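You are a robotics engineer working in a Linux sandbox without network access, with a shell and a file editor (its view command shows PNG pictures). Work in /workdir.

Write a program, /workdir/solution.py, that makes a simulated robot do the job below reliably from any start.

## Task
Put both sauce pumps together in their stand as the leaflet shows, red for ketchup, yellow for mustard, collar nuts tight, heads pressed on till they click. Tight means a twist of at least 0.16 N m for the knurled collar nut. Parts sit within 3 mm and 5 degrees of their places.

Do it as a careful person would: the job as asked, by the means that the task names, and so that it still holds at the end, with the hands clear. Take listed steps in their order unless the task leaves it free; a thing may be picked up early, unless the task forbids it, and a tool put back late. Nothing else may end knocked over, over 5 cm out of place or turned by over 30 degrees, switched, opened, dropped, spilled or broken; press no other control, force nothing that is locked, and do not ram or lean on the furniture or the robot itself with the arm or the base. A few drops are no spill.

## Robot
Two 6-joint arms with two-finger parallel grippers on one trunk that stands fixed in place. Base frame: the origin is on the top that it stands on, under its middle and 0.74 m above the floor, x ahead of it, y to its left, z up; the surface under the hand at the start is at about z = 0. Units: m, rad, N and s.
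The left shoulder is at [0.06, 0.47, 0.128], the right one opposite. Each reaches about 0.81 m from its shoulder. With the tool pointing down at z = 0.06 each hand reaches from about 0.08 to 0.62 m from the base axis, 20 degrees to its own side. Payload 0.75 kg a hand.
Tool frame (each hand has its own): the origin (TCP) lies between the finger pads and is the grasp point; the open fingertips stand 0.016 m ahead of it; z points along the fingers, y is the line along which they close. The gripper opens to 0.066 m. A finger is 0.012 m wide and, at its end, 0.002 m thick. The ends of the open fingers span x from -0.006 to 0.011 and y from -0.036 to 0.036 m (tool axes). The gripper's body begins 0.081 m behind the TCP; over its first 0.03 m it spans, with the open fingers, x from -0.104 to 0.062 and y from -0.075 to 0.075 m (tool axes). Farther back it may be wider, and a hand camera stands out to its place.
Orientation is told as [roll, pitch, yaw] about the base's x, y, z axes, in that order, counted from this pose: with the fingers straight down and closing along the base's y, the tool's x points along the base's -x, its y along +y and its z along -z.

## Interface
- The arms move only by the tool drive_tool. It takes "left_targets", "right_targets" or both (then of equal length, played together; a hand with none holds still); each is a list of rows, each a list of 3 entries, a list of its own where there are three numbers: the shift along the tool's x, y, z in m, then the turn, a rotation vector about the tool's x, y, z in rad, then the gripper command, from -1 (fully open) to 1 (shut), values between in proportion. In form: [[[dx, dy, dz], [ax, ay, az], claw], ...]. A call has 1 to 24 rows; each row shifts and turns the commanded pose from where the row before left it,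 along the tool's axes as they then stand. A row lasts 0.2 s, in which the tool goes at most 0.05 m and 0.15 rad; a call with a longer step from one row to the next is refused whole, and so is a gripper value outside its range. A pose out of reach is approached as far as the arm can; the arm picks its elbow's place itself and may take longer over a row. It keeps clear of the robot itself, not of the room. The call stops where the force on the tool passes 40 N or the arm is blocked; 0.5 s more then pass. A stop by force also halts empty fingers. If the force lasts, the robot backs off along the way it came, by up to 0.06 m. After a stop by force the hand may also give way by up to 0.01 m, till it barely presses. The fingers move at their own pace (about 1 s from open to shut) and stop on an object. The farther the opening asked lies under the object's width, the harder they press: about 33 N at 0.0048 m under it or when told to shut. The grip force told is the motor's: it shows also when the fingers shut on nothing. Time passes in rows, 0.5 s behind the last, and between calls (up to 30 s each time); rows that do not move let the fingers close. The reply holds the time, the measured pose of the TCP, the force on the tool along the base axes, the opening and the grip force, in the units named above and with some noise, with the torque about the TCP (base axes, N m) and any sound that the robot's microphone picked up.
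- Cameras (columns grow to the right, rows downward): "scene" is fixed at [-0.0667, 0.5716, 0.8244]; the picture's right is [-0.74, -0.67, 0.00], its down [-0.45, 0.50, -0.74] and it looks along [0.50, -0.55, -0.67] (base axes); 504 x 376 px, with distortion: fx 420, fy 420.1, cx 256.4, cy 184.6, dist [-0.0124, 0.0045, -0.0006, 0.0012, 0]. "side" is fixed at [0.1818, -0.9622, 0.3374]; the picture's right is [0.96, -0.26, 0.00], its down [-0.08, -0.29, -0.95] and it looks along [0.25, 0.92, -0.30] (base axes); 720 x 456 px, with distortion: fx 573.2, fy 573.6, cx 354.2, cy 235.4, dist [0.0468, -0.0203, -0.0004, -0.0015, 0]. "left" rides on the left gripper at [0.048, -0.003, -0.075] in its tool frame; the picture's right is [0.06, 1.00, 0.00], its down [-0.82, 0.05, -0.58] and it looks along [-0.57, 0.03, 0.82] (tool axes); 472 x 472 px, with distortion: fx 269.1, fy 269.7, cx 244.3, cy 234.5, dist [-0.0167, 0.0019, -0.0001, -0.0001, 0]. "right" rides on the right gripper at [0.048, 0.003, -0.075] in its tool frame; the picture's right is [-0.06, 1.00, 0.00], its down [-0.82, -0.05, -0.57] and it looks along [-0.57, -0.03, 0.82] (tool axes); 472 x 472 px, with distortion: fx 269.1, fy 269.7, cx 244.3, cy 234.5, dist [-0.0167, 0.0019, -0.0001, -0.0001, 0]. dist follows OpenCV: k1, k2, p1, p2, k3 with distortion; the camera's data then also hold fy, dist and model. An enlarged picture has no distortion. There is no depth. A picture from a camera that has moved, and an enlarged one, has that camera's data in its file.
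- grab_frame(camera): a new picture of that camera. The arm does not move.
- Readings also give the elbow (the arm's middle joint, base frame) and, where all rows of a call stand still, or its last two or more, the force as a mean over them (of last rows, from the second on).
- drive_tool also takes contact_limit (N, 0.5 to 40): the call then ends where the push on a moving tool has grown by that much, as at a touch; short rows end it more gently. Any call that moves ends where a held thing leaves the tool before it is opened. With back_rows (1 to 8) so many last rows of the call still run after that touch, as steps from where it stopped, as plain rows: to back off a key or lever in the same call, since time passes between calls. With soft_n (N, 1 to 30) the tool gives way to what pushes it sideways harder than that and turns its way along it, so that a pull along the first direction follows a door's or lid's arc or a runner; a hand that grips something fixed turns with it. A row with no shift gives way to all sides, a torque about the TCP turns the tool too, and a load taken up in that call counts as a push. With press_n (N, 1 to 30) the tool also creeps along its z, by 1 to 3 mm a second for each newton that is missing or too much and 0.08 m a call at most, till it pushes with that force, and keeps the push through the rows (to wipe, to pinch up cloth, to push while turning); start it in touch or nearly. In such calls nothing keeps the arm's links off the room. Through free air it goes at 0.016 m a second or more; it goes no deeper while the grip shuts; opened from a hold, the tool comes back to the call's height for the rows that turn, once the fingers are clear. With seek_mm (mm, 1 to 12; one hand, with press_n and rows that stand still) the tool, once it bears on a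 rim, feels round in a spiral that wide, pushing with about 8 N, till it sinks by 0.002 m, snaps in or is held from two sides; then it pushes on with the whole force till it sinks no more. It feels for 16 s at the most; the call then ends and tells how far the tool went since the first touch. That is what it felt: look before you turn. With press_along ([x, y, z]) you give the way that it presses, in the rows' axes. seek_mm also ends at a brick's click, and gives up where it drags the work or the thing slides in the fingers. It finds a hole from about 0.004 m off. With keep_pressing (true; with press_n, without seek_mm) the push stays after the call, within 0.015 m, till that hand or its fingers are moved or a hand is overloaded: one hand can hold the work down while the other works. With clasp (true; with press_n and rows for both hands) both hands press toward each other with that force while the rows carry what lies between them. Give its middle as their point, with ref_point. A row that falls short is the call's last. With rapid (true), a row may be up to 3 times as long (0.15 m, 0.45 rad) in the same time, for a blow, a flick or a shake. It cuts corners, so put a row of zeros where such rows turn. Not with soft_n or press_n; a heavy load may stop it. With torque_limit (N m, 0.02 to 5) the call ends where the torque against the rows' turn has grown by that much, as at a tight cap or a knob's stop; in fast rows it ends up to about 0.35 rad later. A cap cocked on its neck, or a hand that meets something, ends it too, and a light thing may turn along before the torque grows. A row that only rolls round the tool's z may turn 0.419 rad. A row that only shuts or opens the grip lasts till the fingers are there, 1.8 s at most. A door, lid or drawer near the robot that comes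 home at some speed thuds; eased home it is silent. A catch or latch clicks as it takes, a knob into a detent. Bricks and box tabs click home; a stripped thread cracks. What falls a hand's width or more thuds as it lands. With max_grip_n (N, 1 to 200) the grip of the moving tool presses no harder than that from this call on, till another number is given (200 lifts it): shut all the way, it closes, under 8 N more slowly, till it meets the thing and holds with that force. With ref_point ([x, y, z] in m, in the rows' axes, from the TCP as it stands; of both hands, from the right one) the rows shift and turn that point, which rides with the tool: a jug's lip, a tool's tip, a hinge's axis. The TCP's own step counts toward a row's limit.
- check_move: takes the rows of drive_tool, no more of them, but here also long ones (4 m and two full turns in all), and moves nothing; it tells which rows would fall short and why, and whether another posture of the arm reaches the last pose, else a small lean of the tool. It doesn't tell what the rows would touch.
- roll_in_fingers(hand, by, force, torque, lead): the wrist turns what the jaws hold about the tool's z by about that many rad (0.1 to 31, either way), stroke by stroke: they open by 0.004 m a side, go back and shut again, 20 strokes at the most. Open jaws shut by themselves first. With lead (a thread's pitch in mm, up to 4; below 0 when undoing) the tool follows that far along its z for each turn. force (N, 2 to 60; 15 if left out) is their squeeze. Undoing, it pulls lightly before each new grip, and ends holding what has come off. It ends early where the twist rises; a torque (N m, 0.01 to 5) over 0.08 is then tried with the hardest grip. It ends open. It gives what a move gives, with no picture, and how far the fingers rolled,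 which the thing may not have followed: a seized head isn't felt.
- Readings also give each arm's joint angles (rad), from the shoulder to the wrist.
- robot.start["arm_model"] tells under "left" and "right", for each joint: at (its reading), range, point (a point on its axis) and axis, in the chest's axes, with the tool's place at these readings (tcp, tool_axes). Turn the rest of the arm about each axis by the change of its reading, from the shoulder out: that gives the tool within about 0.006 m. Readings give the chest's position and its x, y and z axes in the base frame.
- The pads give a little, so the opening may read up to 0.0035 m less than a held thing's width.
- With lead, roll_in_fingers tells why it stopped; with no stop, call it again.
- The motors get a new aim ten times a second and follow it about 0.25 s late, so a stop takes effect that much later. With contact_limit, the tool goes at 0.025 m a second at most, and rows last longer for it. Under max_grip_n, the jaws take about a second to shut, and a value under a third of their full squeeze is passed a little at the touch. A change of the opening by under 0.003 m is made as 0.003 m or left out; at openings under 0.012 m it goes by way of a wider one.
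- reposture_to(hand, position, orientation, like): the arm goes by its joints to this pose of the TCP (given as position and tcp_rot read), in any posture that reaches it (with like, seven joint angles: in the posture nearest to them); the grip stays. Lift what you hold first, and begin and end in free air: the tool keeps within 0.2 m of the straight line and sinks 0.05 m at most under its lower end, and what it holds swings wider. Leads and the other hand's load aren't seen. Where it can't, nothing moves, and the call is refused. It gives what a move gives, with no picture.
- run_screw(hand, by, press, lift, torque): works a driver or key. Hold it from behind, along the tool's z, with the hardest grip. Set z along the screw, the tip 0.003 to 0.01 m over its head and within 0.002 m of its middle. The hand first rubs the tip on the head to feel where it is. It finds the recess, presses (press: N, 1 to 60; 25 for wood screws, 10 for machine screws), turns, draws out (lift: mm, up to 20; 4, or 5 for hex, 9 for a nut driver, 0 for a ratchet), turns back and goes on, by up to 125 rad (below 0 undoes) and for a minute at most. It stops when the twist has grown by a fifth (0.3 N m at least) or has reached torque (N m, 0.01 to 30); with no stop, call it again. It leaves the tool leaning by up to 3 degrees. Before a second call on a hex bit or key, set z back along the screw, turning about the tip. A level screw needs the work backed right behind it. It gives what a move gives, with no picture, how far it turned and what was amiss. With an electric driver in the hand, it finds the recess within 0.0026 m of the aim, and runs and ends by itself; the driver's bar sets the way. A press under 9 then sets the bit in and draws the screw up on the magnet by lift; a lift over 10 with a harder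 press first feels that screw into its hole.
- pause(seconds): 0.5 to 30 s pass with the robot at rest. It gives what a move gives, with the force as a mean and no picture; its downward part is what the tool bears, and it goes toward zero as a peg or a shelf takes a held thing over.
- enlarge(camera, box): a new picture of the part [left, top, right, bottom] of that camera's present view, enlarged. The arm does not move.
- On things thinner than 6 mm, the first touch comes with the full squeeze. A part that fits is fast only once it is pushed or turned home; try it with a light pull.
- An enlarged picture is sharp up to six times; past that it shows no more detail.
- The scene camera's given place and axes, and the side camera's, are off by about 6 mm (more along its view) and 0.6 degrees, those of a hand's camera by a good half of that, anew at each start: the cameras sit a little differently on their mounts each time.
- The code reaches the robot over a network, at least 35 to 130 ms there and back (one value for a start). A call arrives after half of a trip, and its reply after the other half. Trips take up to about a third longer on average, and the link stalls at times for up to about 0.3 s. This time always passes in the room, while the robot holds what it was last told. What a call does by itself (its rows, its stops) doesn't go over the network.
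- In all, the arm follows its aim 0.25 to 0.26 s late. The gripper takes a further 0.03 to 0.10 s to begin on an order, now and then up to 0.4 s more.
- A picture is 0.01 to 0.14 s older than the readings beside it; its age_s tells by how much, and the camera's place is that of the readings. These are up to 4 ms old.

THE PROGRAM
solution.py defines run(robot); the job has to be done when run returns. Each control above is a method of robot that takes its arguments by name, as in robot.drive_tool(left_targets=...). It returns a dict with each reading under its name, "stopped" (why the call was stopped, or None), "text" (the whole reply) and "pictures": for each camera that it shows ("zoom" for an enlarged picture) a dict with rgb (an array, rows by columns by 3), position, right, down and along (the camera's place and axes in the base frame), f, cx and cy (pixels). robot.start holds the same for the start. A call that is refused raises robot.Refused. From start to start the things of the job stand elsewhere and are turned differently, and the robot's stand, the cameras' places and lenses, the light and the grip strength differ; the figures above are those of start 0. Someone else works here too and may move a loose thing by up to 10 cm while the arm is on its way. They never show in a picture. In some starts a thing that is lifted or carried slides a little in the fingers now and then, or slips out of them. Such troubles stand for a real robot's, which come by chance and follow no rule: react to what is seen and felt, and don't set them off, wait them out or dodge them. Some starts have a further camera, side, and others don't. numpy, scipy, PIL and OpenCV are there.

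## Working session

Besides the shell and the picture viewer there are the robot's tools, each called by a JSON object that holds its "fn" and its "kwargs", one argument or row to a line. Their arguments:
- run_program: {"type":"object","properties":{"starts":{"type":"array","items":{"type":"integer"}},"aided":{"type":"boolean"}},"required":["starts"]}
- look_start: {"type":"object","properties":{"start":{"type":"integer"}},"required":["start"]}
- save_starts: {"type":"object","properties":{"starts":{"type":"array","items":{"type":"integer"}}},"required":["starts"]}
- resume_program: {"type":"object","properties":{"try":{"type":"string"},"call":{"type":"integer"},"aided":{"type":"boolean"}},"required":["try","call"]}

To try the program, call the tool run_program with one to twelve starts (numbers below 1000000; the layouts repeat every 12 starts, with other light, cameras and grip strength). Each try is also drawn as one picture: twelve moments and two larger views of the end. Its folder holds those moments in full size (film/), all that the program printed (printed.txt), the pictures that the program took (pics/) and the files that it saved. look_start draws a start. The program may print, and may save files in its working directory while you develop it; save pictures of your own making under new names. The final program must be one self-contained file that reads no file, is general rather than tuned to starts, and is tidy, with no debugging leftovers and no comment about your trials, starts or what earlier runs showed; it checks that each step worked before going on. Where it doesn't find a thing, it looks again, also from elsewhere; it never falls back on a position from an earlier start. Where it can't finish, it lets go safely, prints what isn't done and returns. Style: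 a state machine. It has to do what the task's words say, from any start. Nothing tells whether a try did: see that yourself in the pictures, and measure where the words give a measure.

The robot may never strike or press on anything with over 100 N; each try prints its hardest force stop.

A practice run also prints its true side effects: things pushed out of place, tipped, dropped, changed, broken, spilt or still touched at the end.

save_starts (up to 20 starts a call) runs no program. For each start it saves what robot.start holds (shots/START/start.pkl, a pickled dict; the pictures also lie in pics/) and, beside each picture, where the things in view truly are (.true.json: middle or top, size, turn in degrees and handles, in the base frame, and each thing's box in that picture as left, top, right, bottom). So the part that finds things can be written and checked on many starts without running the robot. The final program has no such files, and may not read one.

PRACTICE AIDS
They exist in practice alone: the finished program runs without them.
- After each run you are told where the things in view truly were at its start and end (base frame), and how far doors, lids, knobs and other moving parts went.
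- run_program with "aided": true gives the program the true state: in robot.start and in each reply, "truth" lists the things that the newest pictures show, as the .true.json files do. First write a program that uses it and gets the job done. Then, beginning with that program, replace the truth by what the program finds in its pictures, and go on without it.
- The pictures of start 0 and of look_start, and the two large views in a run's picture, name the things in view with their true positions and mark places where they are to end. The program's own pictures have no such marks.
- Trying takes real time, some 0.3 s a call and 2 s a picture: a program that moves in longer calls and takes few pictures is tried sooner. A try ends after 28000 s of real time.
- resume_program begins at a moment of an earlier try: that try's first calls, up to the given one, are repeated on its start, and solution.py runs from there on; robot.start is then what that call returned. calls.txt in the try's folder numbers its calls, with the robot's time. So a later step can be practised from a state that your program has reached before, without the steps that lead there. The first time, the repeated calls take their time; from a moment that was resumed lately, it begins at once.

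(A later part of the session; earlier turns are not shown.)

```bash
cd /workdir && cat src/00_head.py src/10_geometry.py src/20_kinematics.py src/30_shapes.py
```

```text
"""Twin sauce pump: puts both pumps together in their stand, in the leaflet's order.

The hand cameras find each part by fitting a model of its edges.  A Kalman filter joins these
fits into one map of the parts and learns on the way how far each arm truly lies from its
readings.  A state machine (class Job) picks, carries, sets in and checks one part after another.
Lengths are in m and angles in rad unless a name says otherwise.
"""
import contextlib
import itertools
import math
from typing import NamedTuple

import cv2
import numpy as np
from scipy.spatial.transform import Rotation

MM = 0.001
DEG = math.pi / 180
X, Y, Z = np.eye(3)


class Trouble(Exception):
    """A step did not work; the text tells what was found."""


class NoWay(Trouble):
    """An arm can't get there; it has not moved."""


class Lost(Trouble):
    """A thing is not where the map has it."""

    def __init__(self, thing):
        super().__init__(f"{thing} is not where it was")
        self.thing = thing
# ---------------------------------------------------------------- rigid motions (4 x 4 matrices)

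def first(entries):
    return entries[0]


def norm(v):
    return float(np.linalg.norm(v))


def unit(v):
    return np.asarray(v, float) / max(norm(v), 1e-12)


def wrap(angle, period=2 * math.pi):
    return (angle + period / 2) % period - period / 2


def skew(v):
    return np.array([[0, -v[2], v[1]], [v[2], 0, -v[0]], [-v[1], v[0], 0]])


def rot(vector):
    return cv2.Rodrigues(np.asarray(vector, float))[0]


def rotvec(matrix):
    return Rotation.from_matrix(matrix[:3, :3]).as_rotvec()


def pose(point=(0, 0, 0), axes=np.eye(3)):
    out = np.eye(4)
    out[:3, :3], out[:3, 3] = axes, point
    return out


def flat(x=0.0, y=0.0, z=0.0, yaw=0.0):
    return pose((x, y, z), rot(Z * yaw))


def inv(frame):
    return pose(-frame[:3, :3].T @ frame[:3, 3], frame[:3, :3].T)


def apply(frame, points):
    return np.asarray(points) @ frame[:3, :3].T + frame[:3, 3]


def nudge(frame, step):
    """The frame shifted by step[:3] and turned about its own origin by step[3:], in outer axes."""
    return pose(frame[:3, 3] + step[:3], rot(step[3:]) @ frame[:3, :3])


def between(start, end):
    """The step that nudges start onto end."""
    return np.r_[end[:3, 3] - start[:3, 3], rotvec(end[:3, :3] @ start[:3, :3].T)]


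def shifted(frame, shift):
    return pose(frame[:3, 3] + shift, frame[:3, :3])


def lever(offset):
    """Turns a step of a frame into the step of a point fixed to it at this offset."""
    out = np.eye(6)
    out[:3, 3:] = -skew(offset)
    return out


def both(axes):
    return np.kron(np.eye(2), axes[:3, :3])


def spread(*sigmas):
    return np.diag(np.square(sigmas))


def heading(vector):
    return math.atan2(vector[1], vector[0])


def lean(frame):
    """How far the frame's z is from straight up."""
    return math.acos(min(1.0, frame[2, 2]))


def pointing(direction):
    """Axes whose z runs this way."""
    return rot(unit(np.cross(Z, direction)) * math.acos(unit(direction)[2]))


DOWN = np.diag([-1.0, 1.0, -1.0])


def tool_axes(azimuth, tilt=0.0):
    """Fingers down, leaning by tilt toward azimuth; the camera looks that way too."""
    return rot(Z * azimuth) @ rot(-Y * tilt) @ DOWN
# ---------------------------------------------------------------- one arm's joints

class Chain:
    """Six joints: waist, shoulder, elbow and a wrist whose three axes meet in one point."""

    def __init__(self, model, chest):
        self.used = [i for i, axis in enumerate(model["axis"]) if any(axis)]
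        self.limits = np.array(model["range"])[self.used]
        self.axes = np.array([unit(model["axis"][i]) for i in self.used])
        self.points = np.array(model["point"])[self.used] + chest
        self.tool = pose(np.add(model["tcp"], chest), Rotation.from_matrix(np.transpose(model["tool_axes"])).as_matrix())
        axes, self.points, self.tool = self.links(-np.array(model["at"])[self.used])
        self.axes = np.round(axes)
        self.signs = self.axes.sum(1)
        self.shoulder, elbow, self.wrist = self.points[[1, 2, 4]]
        self.upper, self.fore = elbow - self.shoulder, self.wrist - elbow
        self.span = norm(self.upper) + norm(self.fore)

    def links(self, joints):
        """Every joint's axis and place, and the tool's pose."""
        frame, axes, points = np.eye(4), [], []
        for axis, point, angle in zip(self.axes, self.points, joints):
            axes.append(frame[:3, :3] @ axis)
            points.append(apply(frame, point))
            turn = rot(axis * angle)
            frame = frame @ pose(point - turn @ point, turn)
        return np.array(axes), np.array(points), frame @ self.tool

    def forward(self, joints):
        return self.links(joints)[2]

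    def inverse(self, goal):
        """Joints for a tool pose with the elbow up and the wrist unflipped; None if out of reach."""
        motion = goal @ inv(self.tool)
        to_wrist = apply(motion, self.wrist) - self.shoulder
        a, b, c = norm(self.upper), norm(self.fore), norm(to_wrist)
        if not abs(a - b) + 0.05 < c < a + b - 0.002:
            return None
        waist = heading(to_wrist)
        rise = math.atan2(to_wrist[2], math.hypot(*to_wrist[:2]))
        upper = rise + math.acos((a * a + c * c - b * b) / (2 * a * c))
        fore = rise - math.acos((b * b + c * c - a * a) / (2 * b * c))
        shoulder = math.atan2(self.upper[2], self.upper[0]) - upper
        elbow = math.atan2(self.fore[2], self.fore[0]) - fore - shoulder
        hand = (rot(Z * waist) @ rot(Y * (shoulder + elbow))).T @ motion[:3, :3]
        along = int(np.argmax(abs(self.axes[3])))
        angles = Rotation.from_matrix(hand).as_euler("XYX" if along == 0 else "ZYZ")
        return np.r_[waist, shoulder, elbow, angles] * self.signs

    def slope(self, joints):
        """The tool's step for each joint's turn."""
        axes, points, tool = self.links(joints)
        return np.r_[np.cross(axes, tool[:3, 3] - points).T, axes.T]

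    def loads(self, joints):
        """About the torque (N m) that the arm's weight puts on each joint."""
        axes, points, tool = self.links(joints)
        masses = [(0.8, (points[1] + points[2]) / 2, 2), (0.7, (points[2] + points[4]) / 2, 3),
                  (0.9, apply(tool, (0, 0, -0.11)), 6)]
        loads = np.zeros(6)
        for mass, centre, carriers in masses:
            arms = centre - points[:carriers]
            loads[:carriers] += 9.81 * mass * (axes[:carriers, 1] * arms[:, 0] - axes[:carriers, 0] * arms[:, 1])
        return loads

    def stretch(self, joints):
        """The wrist's distance from the shoulder, as a share of the most."""
        return norm(self.upper + rot(self.axes[2] * joints[2]) @ self.fore) / self.span

    def allows(self, joints):
        """Whether the joints are clear of their ends and neither elbow nor wrist is nearly straight."""
        inside = (joints > self.limits[:, 0] + 0.08).all() and (joints < self.limits[:, 1] - 0.08).all()
        return inside and self.stretch(joints) < 0.985 and joints[4] > 0.25
# ---------------------------------------------------------------- the parts' shapes (given in mm)

def steps(low, high, pitch):
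    return np.linspace(low, high, max(2, int(math.ceil((high - low) / pitch)) + 1))


def grid(*ranges):
    return np.array(list(itertools.product(*ranges)), float)


def circle(count):
    angles = np.linspace(0, 2 * math.pi, count, endpoint=False)
    return np.c_[np.cos(angles), np.sin(angles), np.zeros(count)]


class Shape:
    """Edges and coloured spots to match in pictures, and solids that hide things and must not be touched."""

    def __init__(self, turns=1):
        """turns: in how many ways round its axis it is the same."""
        self.turns = turns
        self.points, self.tangents, self.cloud = np.zeros((3, 0, 3))
        self.tubes, self.balls, self.boxes, self.drums, self.spots = [], [], [], [], []

    def paint(self, colour, points):
        """Marks points of this colour; None stands for the pump's own."""
        self.spots += [(np.multiply(point, MM), colour) for point in points]

    def curve(self, points, tangents):
        self.points = np.r_[self.points, np.asarray(points) * MM]
        self.tangents = np.r_[self.tangents, np.broadcast_to(tangents, np.shape(points))]

    def line(self, start, end, count):
        way = np.subtract(end, start)
        self.curve(start + (np.arange(count)[:, None] + 0.5) / count * way, unit(way))

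    def rectangle(self, xs, ys, z, pitch, corner=0.0):
        for y in ys:
            self.line((xs[0] + corner, y, z), (xs[1] - corner, y, z), round((xs[1] - xs[0]) / pitch))
        for x in xs:
            self.line((x, ys[0] + corner, z), (x, ys[1] - corner, z), round((ys[1] - ys[0]) / pitch))

    def square(self, half, z, pitch, corner=0.0):
        self.rectangle((-half, half), (-half, half), z, pitch, corner)

    def ring(self, radius, z, count):
        self.curve(circle(count) * radius + Z * z, np.cross(Z, circle(count)))

    def tube(self, start, end, radius, count):
        self.tubes.append((np.multiply(start, MM), np.multiply(end, MM), radius * MM, count))

    def box(self, xs, ys, zs):
        self.boxes.append(np.sort([xs, ys, zs]).T * MM)
        xs, ys, zs = (steps(low, high, 8 * MM) for low, high in self.boxes[-1].T)
        self.cloud = np.r_[self.cloud, grid(xs, ys, zs[-1:]), grid(xs[[0, -1]], ys[[0, -1]], zs[:-1])]

    def drum(self, radius, low, high):
        self.drums.append(np.multiply((radius, low, high), MM))
        rings = [circle(8 + int(radius / 1.5)) * radius + Z * z for z in steps(low, high, 10)]
        self.cloud = np.r_[self.cloud, np.concatenate(rings + [[Z * high]]) * MM]

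    def bounds(self):
        """Boxes round all the solids."""
        return np.array(self.boxes + [[(-r, -r, low), (r, r, high)] for r, low, high in self.drums])

    def edges(self, eye):
        """Points and tangents of all edges, with the outlines of round parts as seen from eye."""
        points, tangents = [self.points], [self.tangents]
        for start, end, radius, count in self.tubes:
            axis = unit(end - start)
            sight = eye - start - axis * ((eye - start) @ axis)
            near = min(radius / norm(sight), 0.999)
            side = np.cross(axis, unit(sight)) * math.sqrt(1 - near * near)
            middle = start + (np.arange(count)[:, None] + 0.5) / count * (end - start) + radius * near * unit(sight)
            points += [middle + radius * side, middle - radius * side]
            tangents.append(np.tile(axis, (2 * count, 1)))
        for centre, radius, count in self.balls:
            sight, near = unit(eye - centre), radius / norm(eye - centre)
            across = unit(np.cross(sight, (0.6, 0.8, 0)))
            spokes = circle(count)[:, :2] @ [across, np.cross(sight, across)]
            points.append(centre + radius * (near * sight + math.sqrt(1 - near * near) * spokes))
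            tangents.append(np.cross(sight, spokes))
        return np.concatenate(points), np.concatenate(tangents)

    def hides(self, points, eye, skin=0.4 * MM):
        """Which of the points lie behind a solid, seen from eye."""
        ray = eye - points
        ray = np.where(abs(ray) < 1e-9, 1e-9, ray)
        hidden = np.zeros(len(points), bool)
        for low, high in self.boxes:
            a, b = (low + skin - points) / ray, (high - skin - points) / ray
            hidden |= np.maximum(np.minimum(a, b).max(1), 0) < np.minimum(np.maximum(a, b).min(1), 1)
        for radius, low, high in self.drums:
            square, mixed = (ray[:, :2] ** 2).sum(1), (ray[:, :2] * points[:, :2]).sum(1)
            root = np.sqrt(np.maximum(mixed ** 2 - square * ((points[:, :2] ** 2).sum(1) - (radius - skin) ** 2), 0))
            a, b = (low + skin - points[:, 2]) / ray[:, 2], (high - skin - points[:, 2]) / ray[:, 2]
            enter = np.maximum.reduce([(-mixed - root) / square, np.minimum(a, b), 0 * a])
            leave = np.minimum.reduce([(-mixed + root) / square, np.maximum(a, b), 1 + 0 * a])
            hidden |= enter < leave
        return hidden


BAY_X = {"red": -56.1, "yellow": 56.1}
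BAY_Y, BAY_FLOOR = 9.1, 8.5


def stand_shape():
    shape = Shape()
    shape.rectangle((-111.8, 111.8), (-65, 65), BAY_FLOOR, 7)
    shape.box((-111.8, 111.8), (-65, 65), (0, BAY_FLOOR))
    for colour, x in BAY_X.items():
        shape.paint(colour, grid((x - 28, x, x + 28), (-56, -45), [BAY_FLOOR]))
        for half in (38.5, 42.3):
            shape.rectangle((x - half, x + half), (BAY_Y - half, BAY_Y + half), 40.8, 7)
        shape.rectangle((x - 37, x + 37), (-61.5, -39.6), BAY_FLOOR, 5)
        front = BAY_Y - 42.3
        shape.line((x - 37.1, front, 13.2), (x + 37.1, front, 13.2), 12)
        for side in (-1, 1):
            shape.line((x + side * 37.1, front, 13.2), (x + side * 37.1, front, 40.2), 5)
            shape.box((x + side * 38.5, x + side * 42.3), (BAY_Y - 42.3, BAY_Y + 42.3), (0, 41))
            shape.box((x - 42.3, x + 42.3), (BAY_Y + side * 38.5, BAY_Y + side * 42.3), (0, 41))
    return shape


def rack_shape():
    shape = Shape()
    shape.rectangle((-91.7, 50.4), (-24, 24), 19.5, 4)
    shape.line((90.4, -24, 5), (90.4, 24, 5), 12)
    for y in (-24, 24):
        shape.line((50.4, y, 5), (90.4, y, 5), 10)
        shape.line((-91.7, y, 0), (90.4, y, 0), 24)
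    shape.box((-91.7, 50.4), (-24, 24), (0, 19.5))
    shape.box((50.4, 90.4), (-24, 24), (0, 5))
    return shape


def jar_shape():
    shape = Shape(turns=4)
    shape.square(37.5, 79.4, 4, corner=6)
    shape.square(34.7, 79.4, 4, corner=6)
    shape.square(37.5, 0.5, 5, corner=6)
    for x, y in grid((-32.5, 32.5), (-32.5, 32.5)):
        shape.tube((x, y, 4), (x, y, 76), 5, 12)
    for side in (-1, 1):
        shape.box((side * 34.5, side * 37.5), (-34, 34), (0, 80))
        shape.box((-34, 34), (side * 34.5, side * 37.5), (0, 80))
    shape.box((-35.5, 35.5), (-35.5, 35.5), (0, 76))
    return shape


def lid_shape():
    shape = Shape(turns=4)
    shape.square(40, 10.6, 3.5)
    shape.square(40, 7, 7)
    shape.ring(17.2, 27, 30)
    shape.ring(15.3, 27, 30)
    shape.tube((0, 0, 13), (0, 0, 25), 18, 4)
    shape.paint("dark", grid((-30, 30), (-30, 30), [10.6]))
    shape.box((-40, 40), (-40, 40), (7, 10.6))
    shape.box((-33, 33), (-33, 33), (0, 7))
    shape.drum(17.5, 7, 27)
    return shape


def barrel_shape():
    shape = Shape(turns=12)
    shape.tube((0, 0, 3), (0, 0, 88), 14, 24)
    shape.ring(14, 0.5, 24)
    shape.ring(17.5, 90, 16)
    shape.ring(17.5, 93, 30)
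    shape.tube((0, 0, 95), (0, 0, 103), 14, 3)
    shape.ring(14, 104, 30)
    shape.ring(11.9, 104, 30)
    shape.ring(10.9, 102.7, 30)
    shape.drum(14, 0, 103)
    shape.drum(17.5, 90, 93)
    return shape


def ball_shape():
    shape = Shape(turns=24)
    shape.balls.append((np.zeros(3), 7 * MM, 36))
    shape.paint("green", [(0, 0, 6)])
    shape.drum(6, -7, 6)
    return shape


def spring_shape():
    shape = Shape(turns=24)
    shape.tube((0, 0, 2), (0, 0, 54), 9.75, 20)
    shape.ring(9.75, 55, 30)
    shape.drum(9.75, 0, 56)
    return shape


def piston_shape():
    shape = Shape(turns=12)
    shape.tube((0, 0, 20), (0, 0, 73), 5.85, 24)
    shape.tube((0, 0, 77), (0, 0, 86), 4.7, 5)
    shape.ring(3.7, 88, 16)
    shape.ring(5.85, 75, 16)
    shape.ring(10.3, 14.3, 32)
    shape.ring(10.1, 0.7, 32)
    shape.tube((0, 0, 2), (0, 0, 13), 10.3, 6)
    shape.paint(None, [(0, 0, 87)])
    shape.drum(10.3, 0.5, 14.3)
    shape.drum(5.85, 14.3, 75)
    shape.drum(4.7, 75, 87)
    return shape


def nut_shape():
    shape = Shape(turns=24)
    shape.ring(20, 26, 48)
    shape.ring(6.7, 26, 36)
    shape.ring(22.6, 0, 36)
    shape.tube((0, 0, 3), (0, 0, 20), 22.9, 6)
    shape.drum(23, 0, 22)
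    shape.drum(20, 22, 26)
    return shape


def head_shape():
    shape = Shape()
    shape.ring(15.6, 21.2, 36)
    shape.ring(16, 0, 36)
    shape.tube((0, 0, 2), (0, 0, 19), 16, 6)
    shape.tube((0, -19, 16.2), (0, -48, 14.7), 3.9, 18)
    shape.paint(None, [*(circle(4) * 9 + Z * 23), *grid([0], (-24, -33, -42, -50), [19])])
    shape.drum(15.8, 0, 21)
    shape.drum(11.5, 21, 23.6)
    shape.box((-3, 3), (-49, -16), (12.6, 18.4))
    shape.box((-3, 3), (-59, -49), (5, 17))
    return shape


def leaflet_shape():
    shape, board = Shape(), pose(axes=rot(X * 60 * DEG))
    shape.rectangle((-212, 212), (7.6, 308), 0, 9)
    for up in (103.5, 190.6, 278):
        shape.line((-203, up, 0), (203, up, 0), 36)
    for x in (-101.4, 0, 101.4):
        shape.line((x, 103.5, 0), (x, 278, 0), 16)
    shape.points, shape.tangents = apply(board, shape.points), apply(board, shape.tangents)
    shape.paint("red", apply(board, [(95, 58, 0), (95, 27, 0), (-60, 30, 0), (-42, 86, 0), (-178, 220, 0)]))
    shape.paint("yellow", apply(board, [(155, 58, 0), (155, 27, 0), (-8, 28, 0), (-6, 82, 0), (-137, 212, 0)]))
    shape.box((-212, 212), (0, 170), (0, 4))
    shape.boxes += [np.array([(-212, 0.58 * z + 13, z), (212, 0.58 * z + 28, z + 20)]) * MM for z in range(6, 250, 20)]
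    shape.cloud = np.r_[shape.cloud[::5], apply(board, grid(steps(-216, 216, 14), steps(0, 312, 14), [4]) * MM)]
    return shape


SHAPES = {"stand": stand_shape(), "rack": rack_shape(), "jar": jar_shape(), "lid": lid_shape(),
          "barrel": barrel_shape(), "ball": ball_shape(), "spring": spring_shape(),
          "piston": piston_shape(), "nut": nut_shape(), "head": head_shape(), "leaflet": leaflet_shape()}

FINGER_TIP = 16 * MM
FINGER_SLABS = [((8, 16), (-5, 9.5), 5.5), ((0, 8), (-8, 11), 9), ((-14, 0), (-13, 14), 15),
                ((-34, -14), (-22, 20), 26), ((-81, -34), (-34, 27), 28)]
HAND_BOXES = [((-31, 31), (-81, 81), (-116, -76)), ((34, 70), (-24, 24), (-104, -66)),
              ((-126, -31), (-31, 31), (-151, -80)), ((-45, 45), (-45, 45), (-235, -110))]


def finger_shape(opening):
    """Both fingers in the tool's frame."""
    shape, half = Shape(), opening / MM / 2
    for side in (-1, 1):
        inner, outer = np.array([-2.18, side * half, 16]), np.array([7.76, side * (half + 1.83), 16])
        shape.line(inner, (7.76, side * half, 16), 10)
        shape.line(inner, inner + np.array([-0.359, side * 0.1, -1]) * 45, 24)
        shape.line(outer, outer + np.array([0.205, side * 0.42, -1]) * 26, 16)
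    return shape


def limb(start, end, radius):
    """A round solid between two points of the room, and its pose."""
    shape = Shape()
    shape.drums.append((radius, 0.0, norm(end - start)))
    return shape, pose(start, pointing(end - start))


def hand_boxes(opening):
    """Boxes round the fingers, the gripper's body and its cameras, in the tool's frame."""
    half = opening / MM / 2
    fingers = [(xs, (side * half, side * (half + thick)), zs) for zs, xs, thick in FINGER_SLABS for side in (-1, 1)]
    return np.sort(fingers + HAND_BOXES).transpose(0, 2, 1) * MM
```

```bash
cd /workdir && cat src/90_job.py
```

```text
# ---------------------------------------------------------------- the job

COLOURS = ("red", "yellow")
ORDER = ("jar", "lid", "barrel", "ball", "spring", "piston", "nut", "head")
FASTENING = {"nut": ["tighten"], "head": ["press on"]}
RACKED = {"barrel": (-66, 5), "spring": (-16, 5), "piston": (30, 5), "ball": (74, 22)}
TWIST, PITCH, NUT_TIGHT, HEAD_HOME = 0.25, 2.6 * MM, 19 * MM, 76 * MM


class Job:
    """The state machine.  Each state does one thing, checks it and returns the next state.

    survey -> choose -> reach -> grasp -> carry -> line_up <-> lower -> let_go -> verify | peer -> choose ...
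              lower -> back_off -> line_up | wring,  choose -> tighten | press -> choose,  choose -> finish
    any Trouble -> recover -> (search ->) carry | choose,  or after too many -> give_up -> finish
    """

    TRIES, SNAGS = 9, 4

    def __init__(self, robot):
        self.robot, self.cell = robot, Cell(robot)
        self.parts = {(kind, colour): Thing(self.cell.atlas, kind, colour)
                      for kind in ("rack", *ORDER) for colour in COLOURS}
        for (kind, (x, z)), colour in itertools.product(RACKED.items(), COLOURS):
            self.parts[kind, colour].rest_in(self.parts["rack", colour], flat(x * MM, 0, z * MM), loose(0.5 * MM, 1 * DEG))
        self.steps = [(deed, kind, colour) for kind in ORDER for colour in COLOURS
                      for deed in ["set in"] + FASTENING.get(kind, [])]
        self.arm, self.part, self.grip, self.way, self.lost = self.cell.arms[0], None, None, None, None
        self.troubles = self.halt = self.snags = 0

    def run(self, state):
        while state:
            try:
                state = state()
            except (Trouble, self.robot.Refused) as trouble:
                print("trouble:", trouble)
                self.troubles += 1
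                self.lost = trouble.thing if isinstance(trouble, Lost) else self.lost
                state = self.recover if self.troubles <= self.TRIES else self.give_up

    # Finding the things.

    def survey(self):
        cell = self.cell
        wanted = [cell.stand, cell.leaflet] + [self.parts[kind, colour] for kind in ("rack", "head", "lid", "jar", "nut")
                                               for colour in COLOURS]
        shots = cell.look_round()
        for radius, count in ((0, 0), (0.19, 6), (0.36, 9), (0.1, 3), (0.28, 7)):
            middle = cell.stand.pose[:3, 3] if cell.stand in cell.things else X * 0.3
            shots = shots[-30:] + cell.look_over(middle + circle(count) * radius, 0.41)
            missing = [thing for thing in wanted if thing not in cell.things and not cell.finder.find(thing, shots)]
            if not missing:
                break
        if set(missing) - {cell.leaflet}:
            print("not found:", ", ".join(map(str, missing)))
            return self.give_up
        for kind in ("jar", "lid", "nut"):
            twins = sorted((self.parts[kind, colour] for colour in COLOURS), key=lambda part: part.seen_from(cell.stand)[0][0, 3])
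            for part, colour in zip(twins, COLOURS):
                self.parts[kind, colour], part.colour = part, colour
        cell.map_table()
        cell.eyes.register()
        for arm in cell.arms:
            cell.park(arm)
        return self.choose

    def see(self, *things, witnessed=False):
        """Corrects the map from close pictures of the things and what they rest in."""
        eyes = self.cell.eyes
        cameras = [self.arm.camera] + (eyes.witnesses(self.arm, things) if witnessed else [])
        return eyes.look(cameras, dict.fromkeys(member for thing in things for member in thing.lineage()), things)

    def see_part(self, witnessed=False):
        """Makes sure that the part is where the map has it; other cameras help where the hand's own can't."""
        part = self.part
        found = self.see(part, witnessed=witnessed)[part]
        if not found and not witnessed:
            found = self.see(part, witnessed=True)[part]
        if found == 0:
            raise Lost(part)

    def glance(self, point):
        """Makes sure that what stands near this point has not been moved."""
        near = [thing for thing in self.cell.things if thing.parent is None and
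                np.linalg.norm((apply(thing.pose, thing.shape.cloud) - point)[:, :2], axis=1).min() < 0.15]
        for thing, quality in self.cell.eyes.look([self.arm.camera], near).items():
            if quality == 0 and self.troubles < 3 and self.see(thing, witnessed=True)[thing] == 0:
                raise Lost(thing)

    def search(self):
        """Looks for what is lost from several sides, first where it was, then farther off."""
        finder, shots = self.cell.finder, []
        centre = self.lost.pose[:3, 3] * (1, 1, 0)
        chain = dict.fromkeys([self.lost.lineage()[0], self.lost])
        for radius, count in ((0, 1), (0.12, 4), (0.28, 6)):
            shots += self.cell.look_over(centre + circle(count) * radius, 0.33)
            if all(finder.recheck(thing, shots) or finder.find(thing, shots, (centre, 0.16 + radius)) for thing in chain):
                self.lost = None
                return self.carry if self.arm.held else self.choose
        raise Lost(self.lost)

    # Taking a part.

    def choose(self):
        """Takes up the leaflet's next step."""
        if not self.cell.table:
            return self.survey
        if not self.steps:
            return self.finish
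        deed, kind, colour = self.steps[0]
        self.part = self.parts[kind, colour]
        if deed != "set in":
            return self.tighten if deed == "tighten" else self.press
        way = [Halt(self.mate(guide), self.bay() @ flat(z=mouth * MM), height * MM)
               for guide, mouth, heights in SEATS[kind].gates for height in heights]
        self.arm, self.grip, self.way = self.planner().plan(way)
        return self.reach

    def mate(self, kind):
        return self.parts.get((kind, self.part.colour), self.cell.stand)

    def bay(self):
        return flat(BAY_X[self.part.colour] * MM, BAY_Y * MM) if self.part.kind == "jar" else np.eye(4)

    def planner(self):
        return Planner(self.cell, self.part, self.troubles // 2)

    def done(self):
        self.steps.pop(0)
        self.part.firm, self.troubles = True, 0
        return self.choose

    def over_part(self, height=0.0):
        return shifted(self.part.pose @ self.grip, Z * height)

    def come_over(self, opening, height):
        """Brings the open hand to this height over its grip; it looks first from above all loose things."""
        self.arm.open_to(opening)
        high = max(CRUISE + FINGER_TIP - self.over_part()[2, 3], height)
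        lookout = self.cell.first_free(self.arm, map(self.over_part, steps(high, height, 0.02)))
        self.cell.travel(self.arm, self.over_part(height) if lookout is None else lookout)
        self.glance(self.part.pose[:3, 3])
        self.see_part()
        if Space(self.cell.cloud(self.part), opening).cost(self.arm, self.over_part(), height) == math.inf:
            raise Trouble(f"no room to take {self.part} this way")
        if norm(between(self.arm.pose, self.over_part(height))[:3]) > 0.015:
            self.cell.travel(self.arm, self.over_part(height))
            self.see_part()

    def reach(self):
        """Brings the open fingers round the part."""
        arm, kind = self.arm, self.part.kind
        self.come_over(wide(kind), hover(kind))
        arm.move(self.over_part((HANDLING[kind].top - HANDLING[kind].tips + 3) * MM), 1.5 * MM, 2, PAD)
        self.see_part()
        for _ in range(3):
            arm.move(self.over_part(), 1.2 * MM, 4, PAD)
            self.see_part()
            if norm(apply(arm.pose, PAD) - apply(self.over_part(), PAD)) < 3 * MM:
                return self.grasp
        raise Trouble(f"the fingers don't get round {self.part}")

    def grasp(self):
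        arm, part = self.arm, self.part
        arm.shut(HANDLING[part.kind].squeeze)
        local = inv(arm.pose) @ part.pose
        centred = nudge(local, between(local, inv(self.grip)) * (0, 1, 0, 1, 0, 1))
        for thing in part.lineage()[:-1]:
            thing.shake()
        part.settle(arm, centred, spread(1 * MM, 0.5 * MM, 1 * MM, 2 * DEG, 2 * DEG, 2 * DEG))
        arm.held, arm.heard, part.firm = part, "", False
        self.feel()
        if self.plugged():
            self.halt, self.snags = len(self.way) - 2, 0
            return self.wring
        self.cell.rise(arm, 35 * MM)
        self.watch()
        return self.carry

    def gripped(self):
        return -4.5 * MM < self.arm.opening - HANDLING[self.part.kind].width * MM < 3 * MM

    def feel(self):
        if not self.gripped():
            raise Trouble(f"the fingers don't hold {self.part}")

    def watch(self, guide=None, give=0.5 * MM):
        """Sees how the part lies in the fingers, where it may have slid by about give, and where its guide is."""
        part, things = self.part, [guide, self.part] if guide else [self.part]
        self.feel()
        part.loosen(pinched(give, 1 * DEG + give / 0.03) + loose(0.1 * MM, 0.3 * DEG))
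        found = self.see(*things, witnessed=guide is not None)
        if not all(found[thing] for thing in things):
            part.loosen(pinched(6 * MM, 15 * DEG))
            found = self.see(*things, witnessed=True)
        if guide and found[guide] == 0:
            raise Lost(guide)
        if found[part] == 0:
            raise Trouble(f"{part} doesn't show in the fingers")

    # Setting it in.

    def over(self, halt, higher=0.0):
        return halt.at(higher) @ inv(self.part.local)

    def miss(self, halt):
        return between(halt.at(), self.part.pose)

    def carry(self):
        """Takes the part to its first halt; it looks from a little higher first."""
        arm, part, planner = self.arm, self.part, self.planner()
        if planner.bring(arm, part.local, self.way)[0] == math.inf:
            self.way = planner.put_down(arm)
        part.local = planner.bring(arm, part.local, self.way)[1]
        top, self.halt, self.snags = self.way[0], 0, 0
        aloft = self.cell.first_free(arm, (self.over(top, higher) for higher in (0.025, 0.015)))
        self.cell.travel(arm, self.over(top, 0.008) if aloft is None else aloft)
        self.feel()
        self.glance(top.at()[:3, 3])
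        self.watch(top.guide)
        arm.move(self.over(top), 1.5 * MM, 2, part.local[:3, 3])
        self.watch(top.guide)
        return self.line_up

    def line_up(self):
        """Holds the part upright at its halt, the most finely right over a mouth; after many misses a little beside."""
        arm, part, halt = self.arm, self.part, self.way[self.halt]
        fine, misses = 0 < halt.height < 5 * MM, self.snags + self.SNAGS * self.troubles
        beside = rot(Z * 2.4 * misses) @ X * MM * (fine and misses > 1 and misses % 4 > 0)
        for turn in range(7):
            miss = self.miss(halt) - np.r_[beside, 0, 0, 0]
            near = ((0.6 if fine else 1.4) + 0.15 * turn) * MM
            upright = part.kind == "ball" or norm(miss[3:5]) < (1 + 0.25 * turn) * DEG
            square = part.shape.turns > 4 or abs(miss[5]) < (0.7 + 0.15 * turn) * DEG
            if norm(miss[:2]) < near and abs(miss[2]) < 2 * near + 1 * MM and upright and square or halt.height < 0 and turn == 2:
                return self.let_go if halt is self.way[-1] else self.lower
            arm.move(shifted(self.over(halt), beside), (0.5 if fine else 1) * MM, 4, part.local[:3, 3])
            self.watch(halt.guide)
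        raise Trouble(f"{part} doesn't come over its place")

    def lower(self):
        """Takes the part down to its next halt, by short strides where it may catch, and at last till it bears."""
        arm, part, halt = self.arm, self.part, self.way[self.halt + 1]
        final, touches = halt is self.way[-1], halt.height <= 0
        drop = max(self.miss(halt)[2], 0)
        count = 1 + int(drop / (0.0035 if touches and drop < 0.025 else 0.01))
        bears = final and part.kind not in ("ball", "spring")
        arm.lower(self.over(halt), [drop / count] * count + [2 * MM] * 4 * bears, part.local[:3, 3])
        self.shake(halt.guide if touches else None)
        self.watch(halt.guide, (1.5 if touches else 0.5) * MM)
        if not touches or self.miss(halt)[2] < (SEATS[part.kind].short if final else 3.2) * MM:
            self.halt, self.snags = self.halt + 1, self.snags * (not touches)
            return self.let_go if final and touches else self.line_up
        return self.back_off

    def back_off(self):
        """Lifts the part off what it has caught on.  One that is well in and still sticks is left to sink by itself."""
        arm, last = self.arm, self.way[self.halt]
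        self.snags += 1
        if (last.height < 0 or self.plugged()) and self.snags % 3 == 0:
            return self.let_go
        if self.plugged():
            return self.wring
        if self.snags > self.SNAGS and last.height > 0:
            raise Trouble(f"{self.part} catches on its way in")
        if last.height < 0:
            arm.move(self.over(last, self.miss(last)[2] + 3 * MM), 0.6 * MM, 3, self.part.local[:3, 3])
            return self.lower
        arm.move(shifted(arm.pose, Z * max(2 * MM - self.miss(last)[2], 3 * MM)), 2 * MM, 1)
        self.shake(last.guide)
        self.watch(last.guide, 1 * MM)
        return self.line_up

    def plugged(self):
        """Whether the part is a piston that is in its bore; lifting it could pull the barrel out."""
        off = between(self.mate("barrel").pose, self.part.pose)
        return self.part.kind == "piston" and norm(off[:2]) < 4 * MM and off[2] < 100 * MM

    def wring(self):
        """Turns a piston that sticks, by small steps and under a light push, till it slides down."""
        arm, part, halt, planner = self.arm, self.part, self.way[-1], self.planner()
        turn = min((-4 * DEG, 4 * DEG), key=lambda turn: planner.cost(arm, halt.at() @ inv(part.local @ flat(yaw=6 * turn)), 0.03))
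        trim, height = np.zeros(3), self.miss(halt)[2]
        for _ in range(20):
            miss = self.miss(halt)
            if miss[2] < 6 * MM:
                break
            if height - miss[2] < 2.5 * MM:
                part.local = part.local @ flat(yaw=turn)
            trim, height = np.clip(trim - miss[:3] * (0.6, 0.6, 0), -4 * MM, 4 * MM), miss[2]
            arm.drive(arm.line_to(shifted(self.over(halt, height - 5 * MM), trim)), pace=0.008, learn=0.0)
        self.halt = len(self.way) - 2
        self.shake(halt.guide)
        self.watch(halt.guide, 2 * MM)
        return self.lower

    @staticmethod
    def shake(thing):
        for member in thing.lineage() if thing else []:
            member.shake()

    def seat(self, height, doubt):
        """Notes that the part now sits so high in its base."""
        part, seat = self.part, SEATS[self.part.kind]
        base = self.mate(seat.base)
        home = self.bay() @ flat(z=height)
        if part.kind == "head":
            home = inv(base.pose) @ Halt(base, home, 0.0).at()
        turn = 5 * DEG if part.kind == "head" else 1.2 * DEG
        part.rest_in(base, home, spread(seat.play * MM, seat.play * MM, doubt, seat.sway * DEG, seat.sway * DEG, turn))

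    def let_go(self):
        arm, part = self.arm, self.part
        high = max(self.miss(self.way[-1])[2], 0)
        arm.open_to(min(wide(part.kind), arm.opening + 12 * MM))
        arm.held = None
        if self.way[-1].guide:
            self.seat(SEATS[part.kind].height * MM, (1.0 if part.kind in ("piston", "nut", "head") else 0.3) * MM + high / 2)
        else:
            part.settle(None, flat(*part.pose[:2, 3], yaw=heading(part.pose[:3, 0])), on_table(3 * MM, 2 * DEG))
        self.cell.rise(arm, hover(part.kind))
        return self.peer if self.way[-1].guide and part.kind in ("ball", "spring") else self.verify

    def verify(self):
        """Sees whether the part sits as it should."""
        part, seat = self.part, SEATS[self.part.kind]
        self.see_part(witnessed=True)
        if self.way[-1].guide is None:
            return self.choose
        off = between(part.home, part.local)
        if abs(off[2]) > (seat.short + 1) * MM or norm(off[:2]) > 4 * MM or norm(off[3:5]) > (3 + seat.sway) * DEG:
            raise Trouble(f"{part} doesn't sit right")
        if part.kind == "head" and self.spout_off() > 3 * DEG:
            raise Trouble(f"{part} points aside")
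        return self.done()

    def peer(self):
        """Looks into the barrel for the ball or the spring, if need be from higher up too."""
        barrel = self.mate("barrel")
        for self.arm in itertools.chain([self.arm], self.cell.tour([apply(barrel.pose, Z * 0.1)], 0.18)):
            self.see(barrel)
            if self.cell.eyes.green_bore(self.arm.camera, barrel) == (self.part.kind == "ball"):
                return self.done()
        raise Lost(self.part)

    def spout_off(self):
        return abs(heading(self.part.seen_from(self.cell.stand)[0][:3, 0]))

    # Fastening.

    def tighten(self):
        """Screws the nut down turn by turn till it takes the twist, and sees that it has sunk."""
        nut, pad = self.part, PAD * (0.25, 0, 1)
        self.arm, self.grip = self.planner().from_above(Z * 13 * MM, pad, [0])
        arm, tight = self.arm, False
        self.come_over(Arm.OPEN, 0.03)
        for _ in range(8):
            for within in (2 * MM, 0.8 * MM):
                arm.move(Halt(nut, np.eye(4), 0.0).at() @ self.grip, within, 4, pad)
                self.see_part()
            rolled, tight = arm.roll(2 * math.pi, TWIST)
            self.shake(nut.parent)
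            self.seat(max(nut.local[2, 3] - rolled * PITCH / (2 * math.pi), NUT_TIGHT), 2.5 * MM)
            self.see_part(witnessed=True)
            if tight:
                break
        sunk = nut.local[2, 3] < NUT_TIGHT + 4 * MM
        if tight and not sunk:
            arm.roll(-2 * math.pi, 2 * TWIST)
        if not (tight and sunk):
            raise Trouble(f"{nut} is not tight on its neck")
        self.seat(NUT_TIGHT, 0.5 * MM)
        self.cell.rise(arm, 0.08)
        return self.done()

    def clicked(self):
        return any(sound in arm.heard for arm in self.cell.arms for sound in ("snap", "click"))

    def press(self):
        """Presses on the head with the shut fingertips, harder and harder, till it clicks."""
        head = self.part
        self.arm, self.grip = self.planner().from_above(Z * 24 * MM, POINT, np.array([0, 10, 20]) * DEG)
        arm = self.arm
        self.come_over(0.04, 0.02)
        arm.shut(20)
        arm.move(self.over_part(4 * MM), 1 * MM, 3, POINT)
        arm.lower(self.over_part(), [3 * MM] * 5, POINT, 2.5 * MM)
        for _ in range(20):
            if self.clicked() or arm.push(4) > 34:
                break
        arm.drive([arm.joints], learn=0.0)
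        self.cell.rise(arm, 0.03)
        arm.open_to(Arm.OPEN)
        self.shake(head.parent)
        self.seat(HEAD_HOME if self.clicked() else head.home[2, 3], 2 * MM)
        self.see_part(witnessed=True)
        if not self.clicked():
            raise Trouble(f"{head} has not clicked")
        if self.spout_off() > 5 * DEG:
            print(f"not right: {head} points {self.spout_off() / DEG:.0f} degrees aside")
        for arm in self.cell.arms:
            arm.heard = ""
        return self.done()

    # Troubles, and the end.

    def recover(self):
        """Lifts the hand clear, with the part if it still has it, and starts the step again."""
        arm, part = self.arm, self.part
        arm.call(arm.still(1))
        if arm.held and not (self.gripped() and (part.kind != "jar" or arm.opening > 0.7 * MM or self.see(part)[part])):
            arm.held, self.lost = None, part
            part.settle(None, flat(*part.pose[:2, 3], yaw=heading(part.pose[:3, 0])), on_table(5 * MM, 10 * DEG))
            self.cell.finder.forget(part)
        if arm.held and self.plugged():
            return self.let_go
        if part and not arm.held:
            arm.open_to(max(arm.opening, wide(part.kind)))
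        self.cell.rise(arm, 0.03)
        if self.lost and not arm.held:
            arm.open_to(Arm.OPEN)
        return self.search if self.lost else self.carry if arm.held else self.choose

    def give_up(self):
        """Sets down what the hand holds."""
        arm = self.arm
        if arm.held:
            with contextlib.suppress(Trouble, self.robot.Refused):
                self.cell.rise(arm, 0.01)
                planner = self.planner()
                way = planner.put_down(arm)
                arm.held.local = planner.bring(arm, arm.held.local, way)[1]
                self.cell.travel(arm, self.over(way[0], 0.02))
            with contextlib.suppress(Trouble, self.robot.Refused):
                arm.lower(arm.pose, [5 * MM] * 50)
        with contextlib.suppress(Trouble, self.robot.Refused):
            arm.open_to(min(arm.opening + 15 * MM, Arm.OPEN))
            arm.held = None
            self.cell.rise(arm, 0.06)
        return self.finish

    def finish(self):
        if self.cell.out:
            with contextlib.suppress(Trouble, self.robot.Refused):
                self.cell.park(self.cell.out)
        left = [f"{deed} {colour} {kind}" for deed, kind, colour in self.steps]
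        print("not done: " + ", ".join(left) if left else "both pumps are put together")


def run(robot):
    job = Job(robot)
    job.run(job.survey)
```

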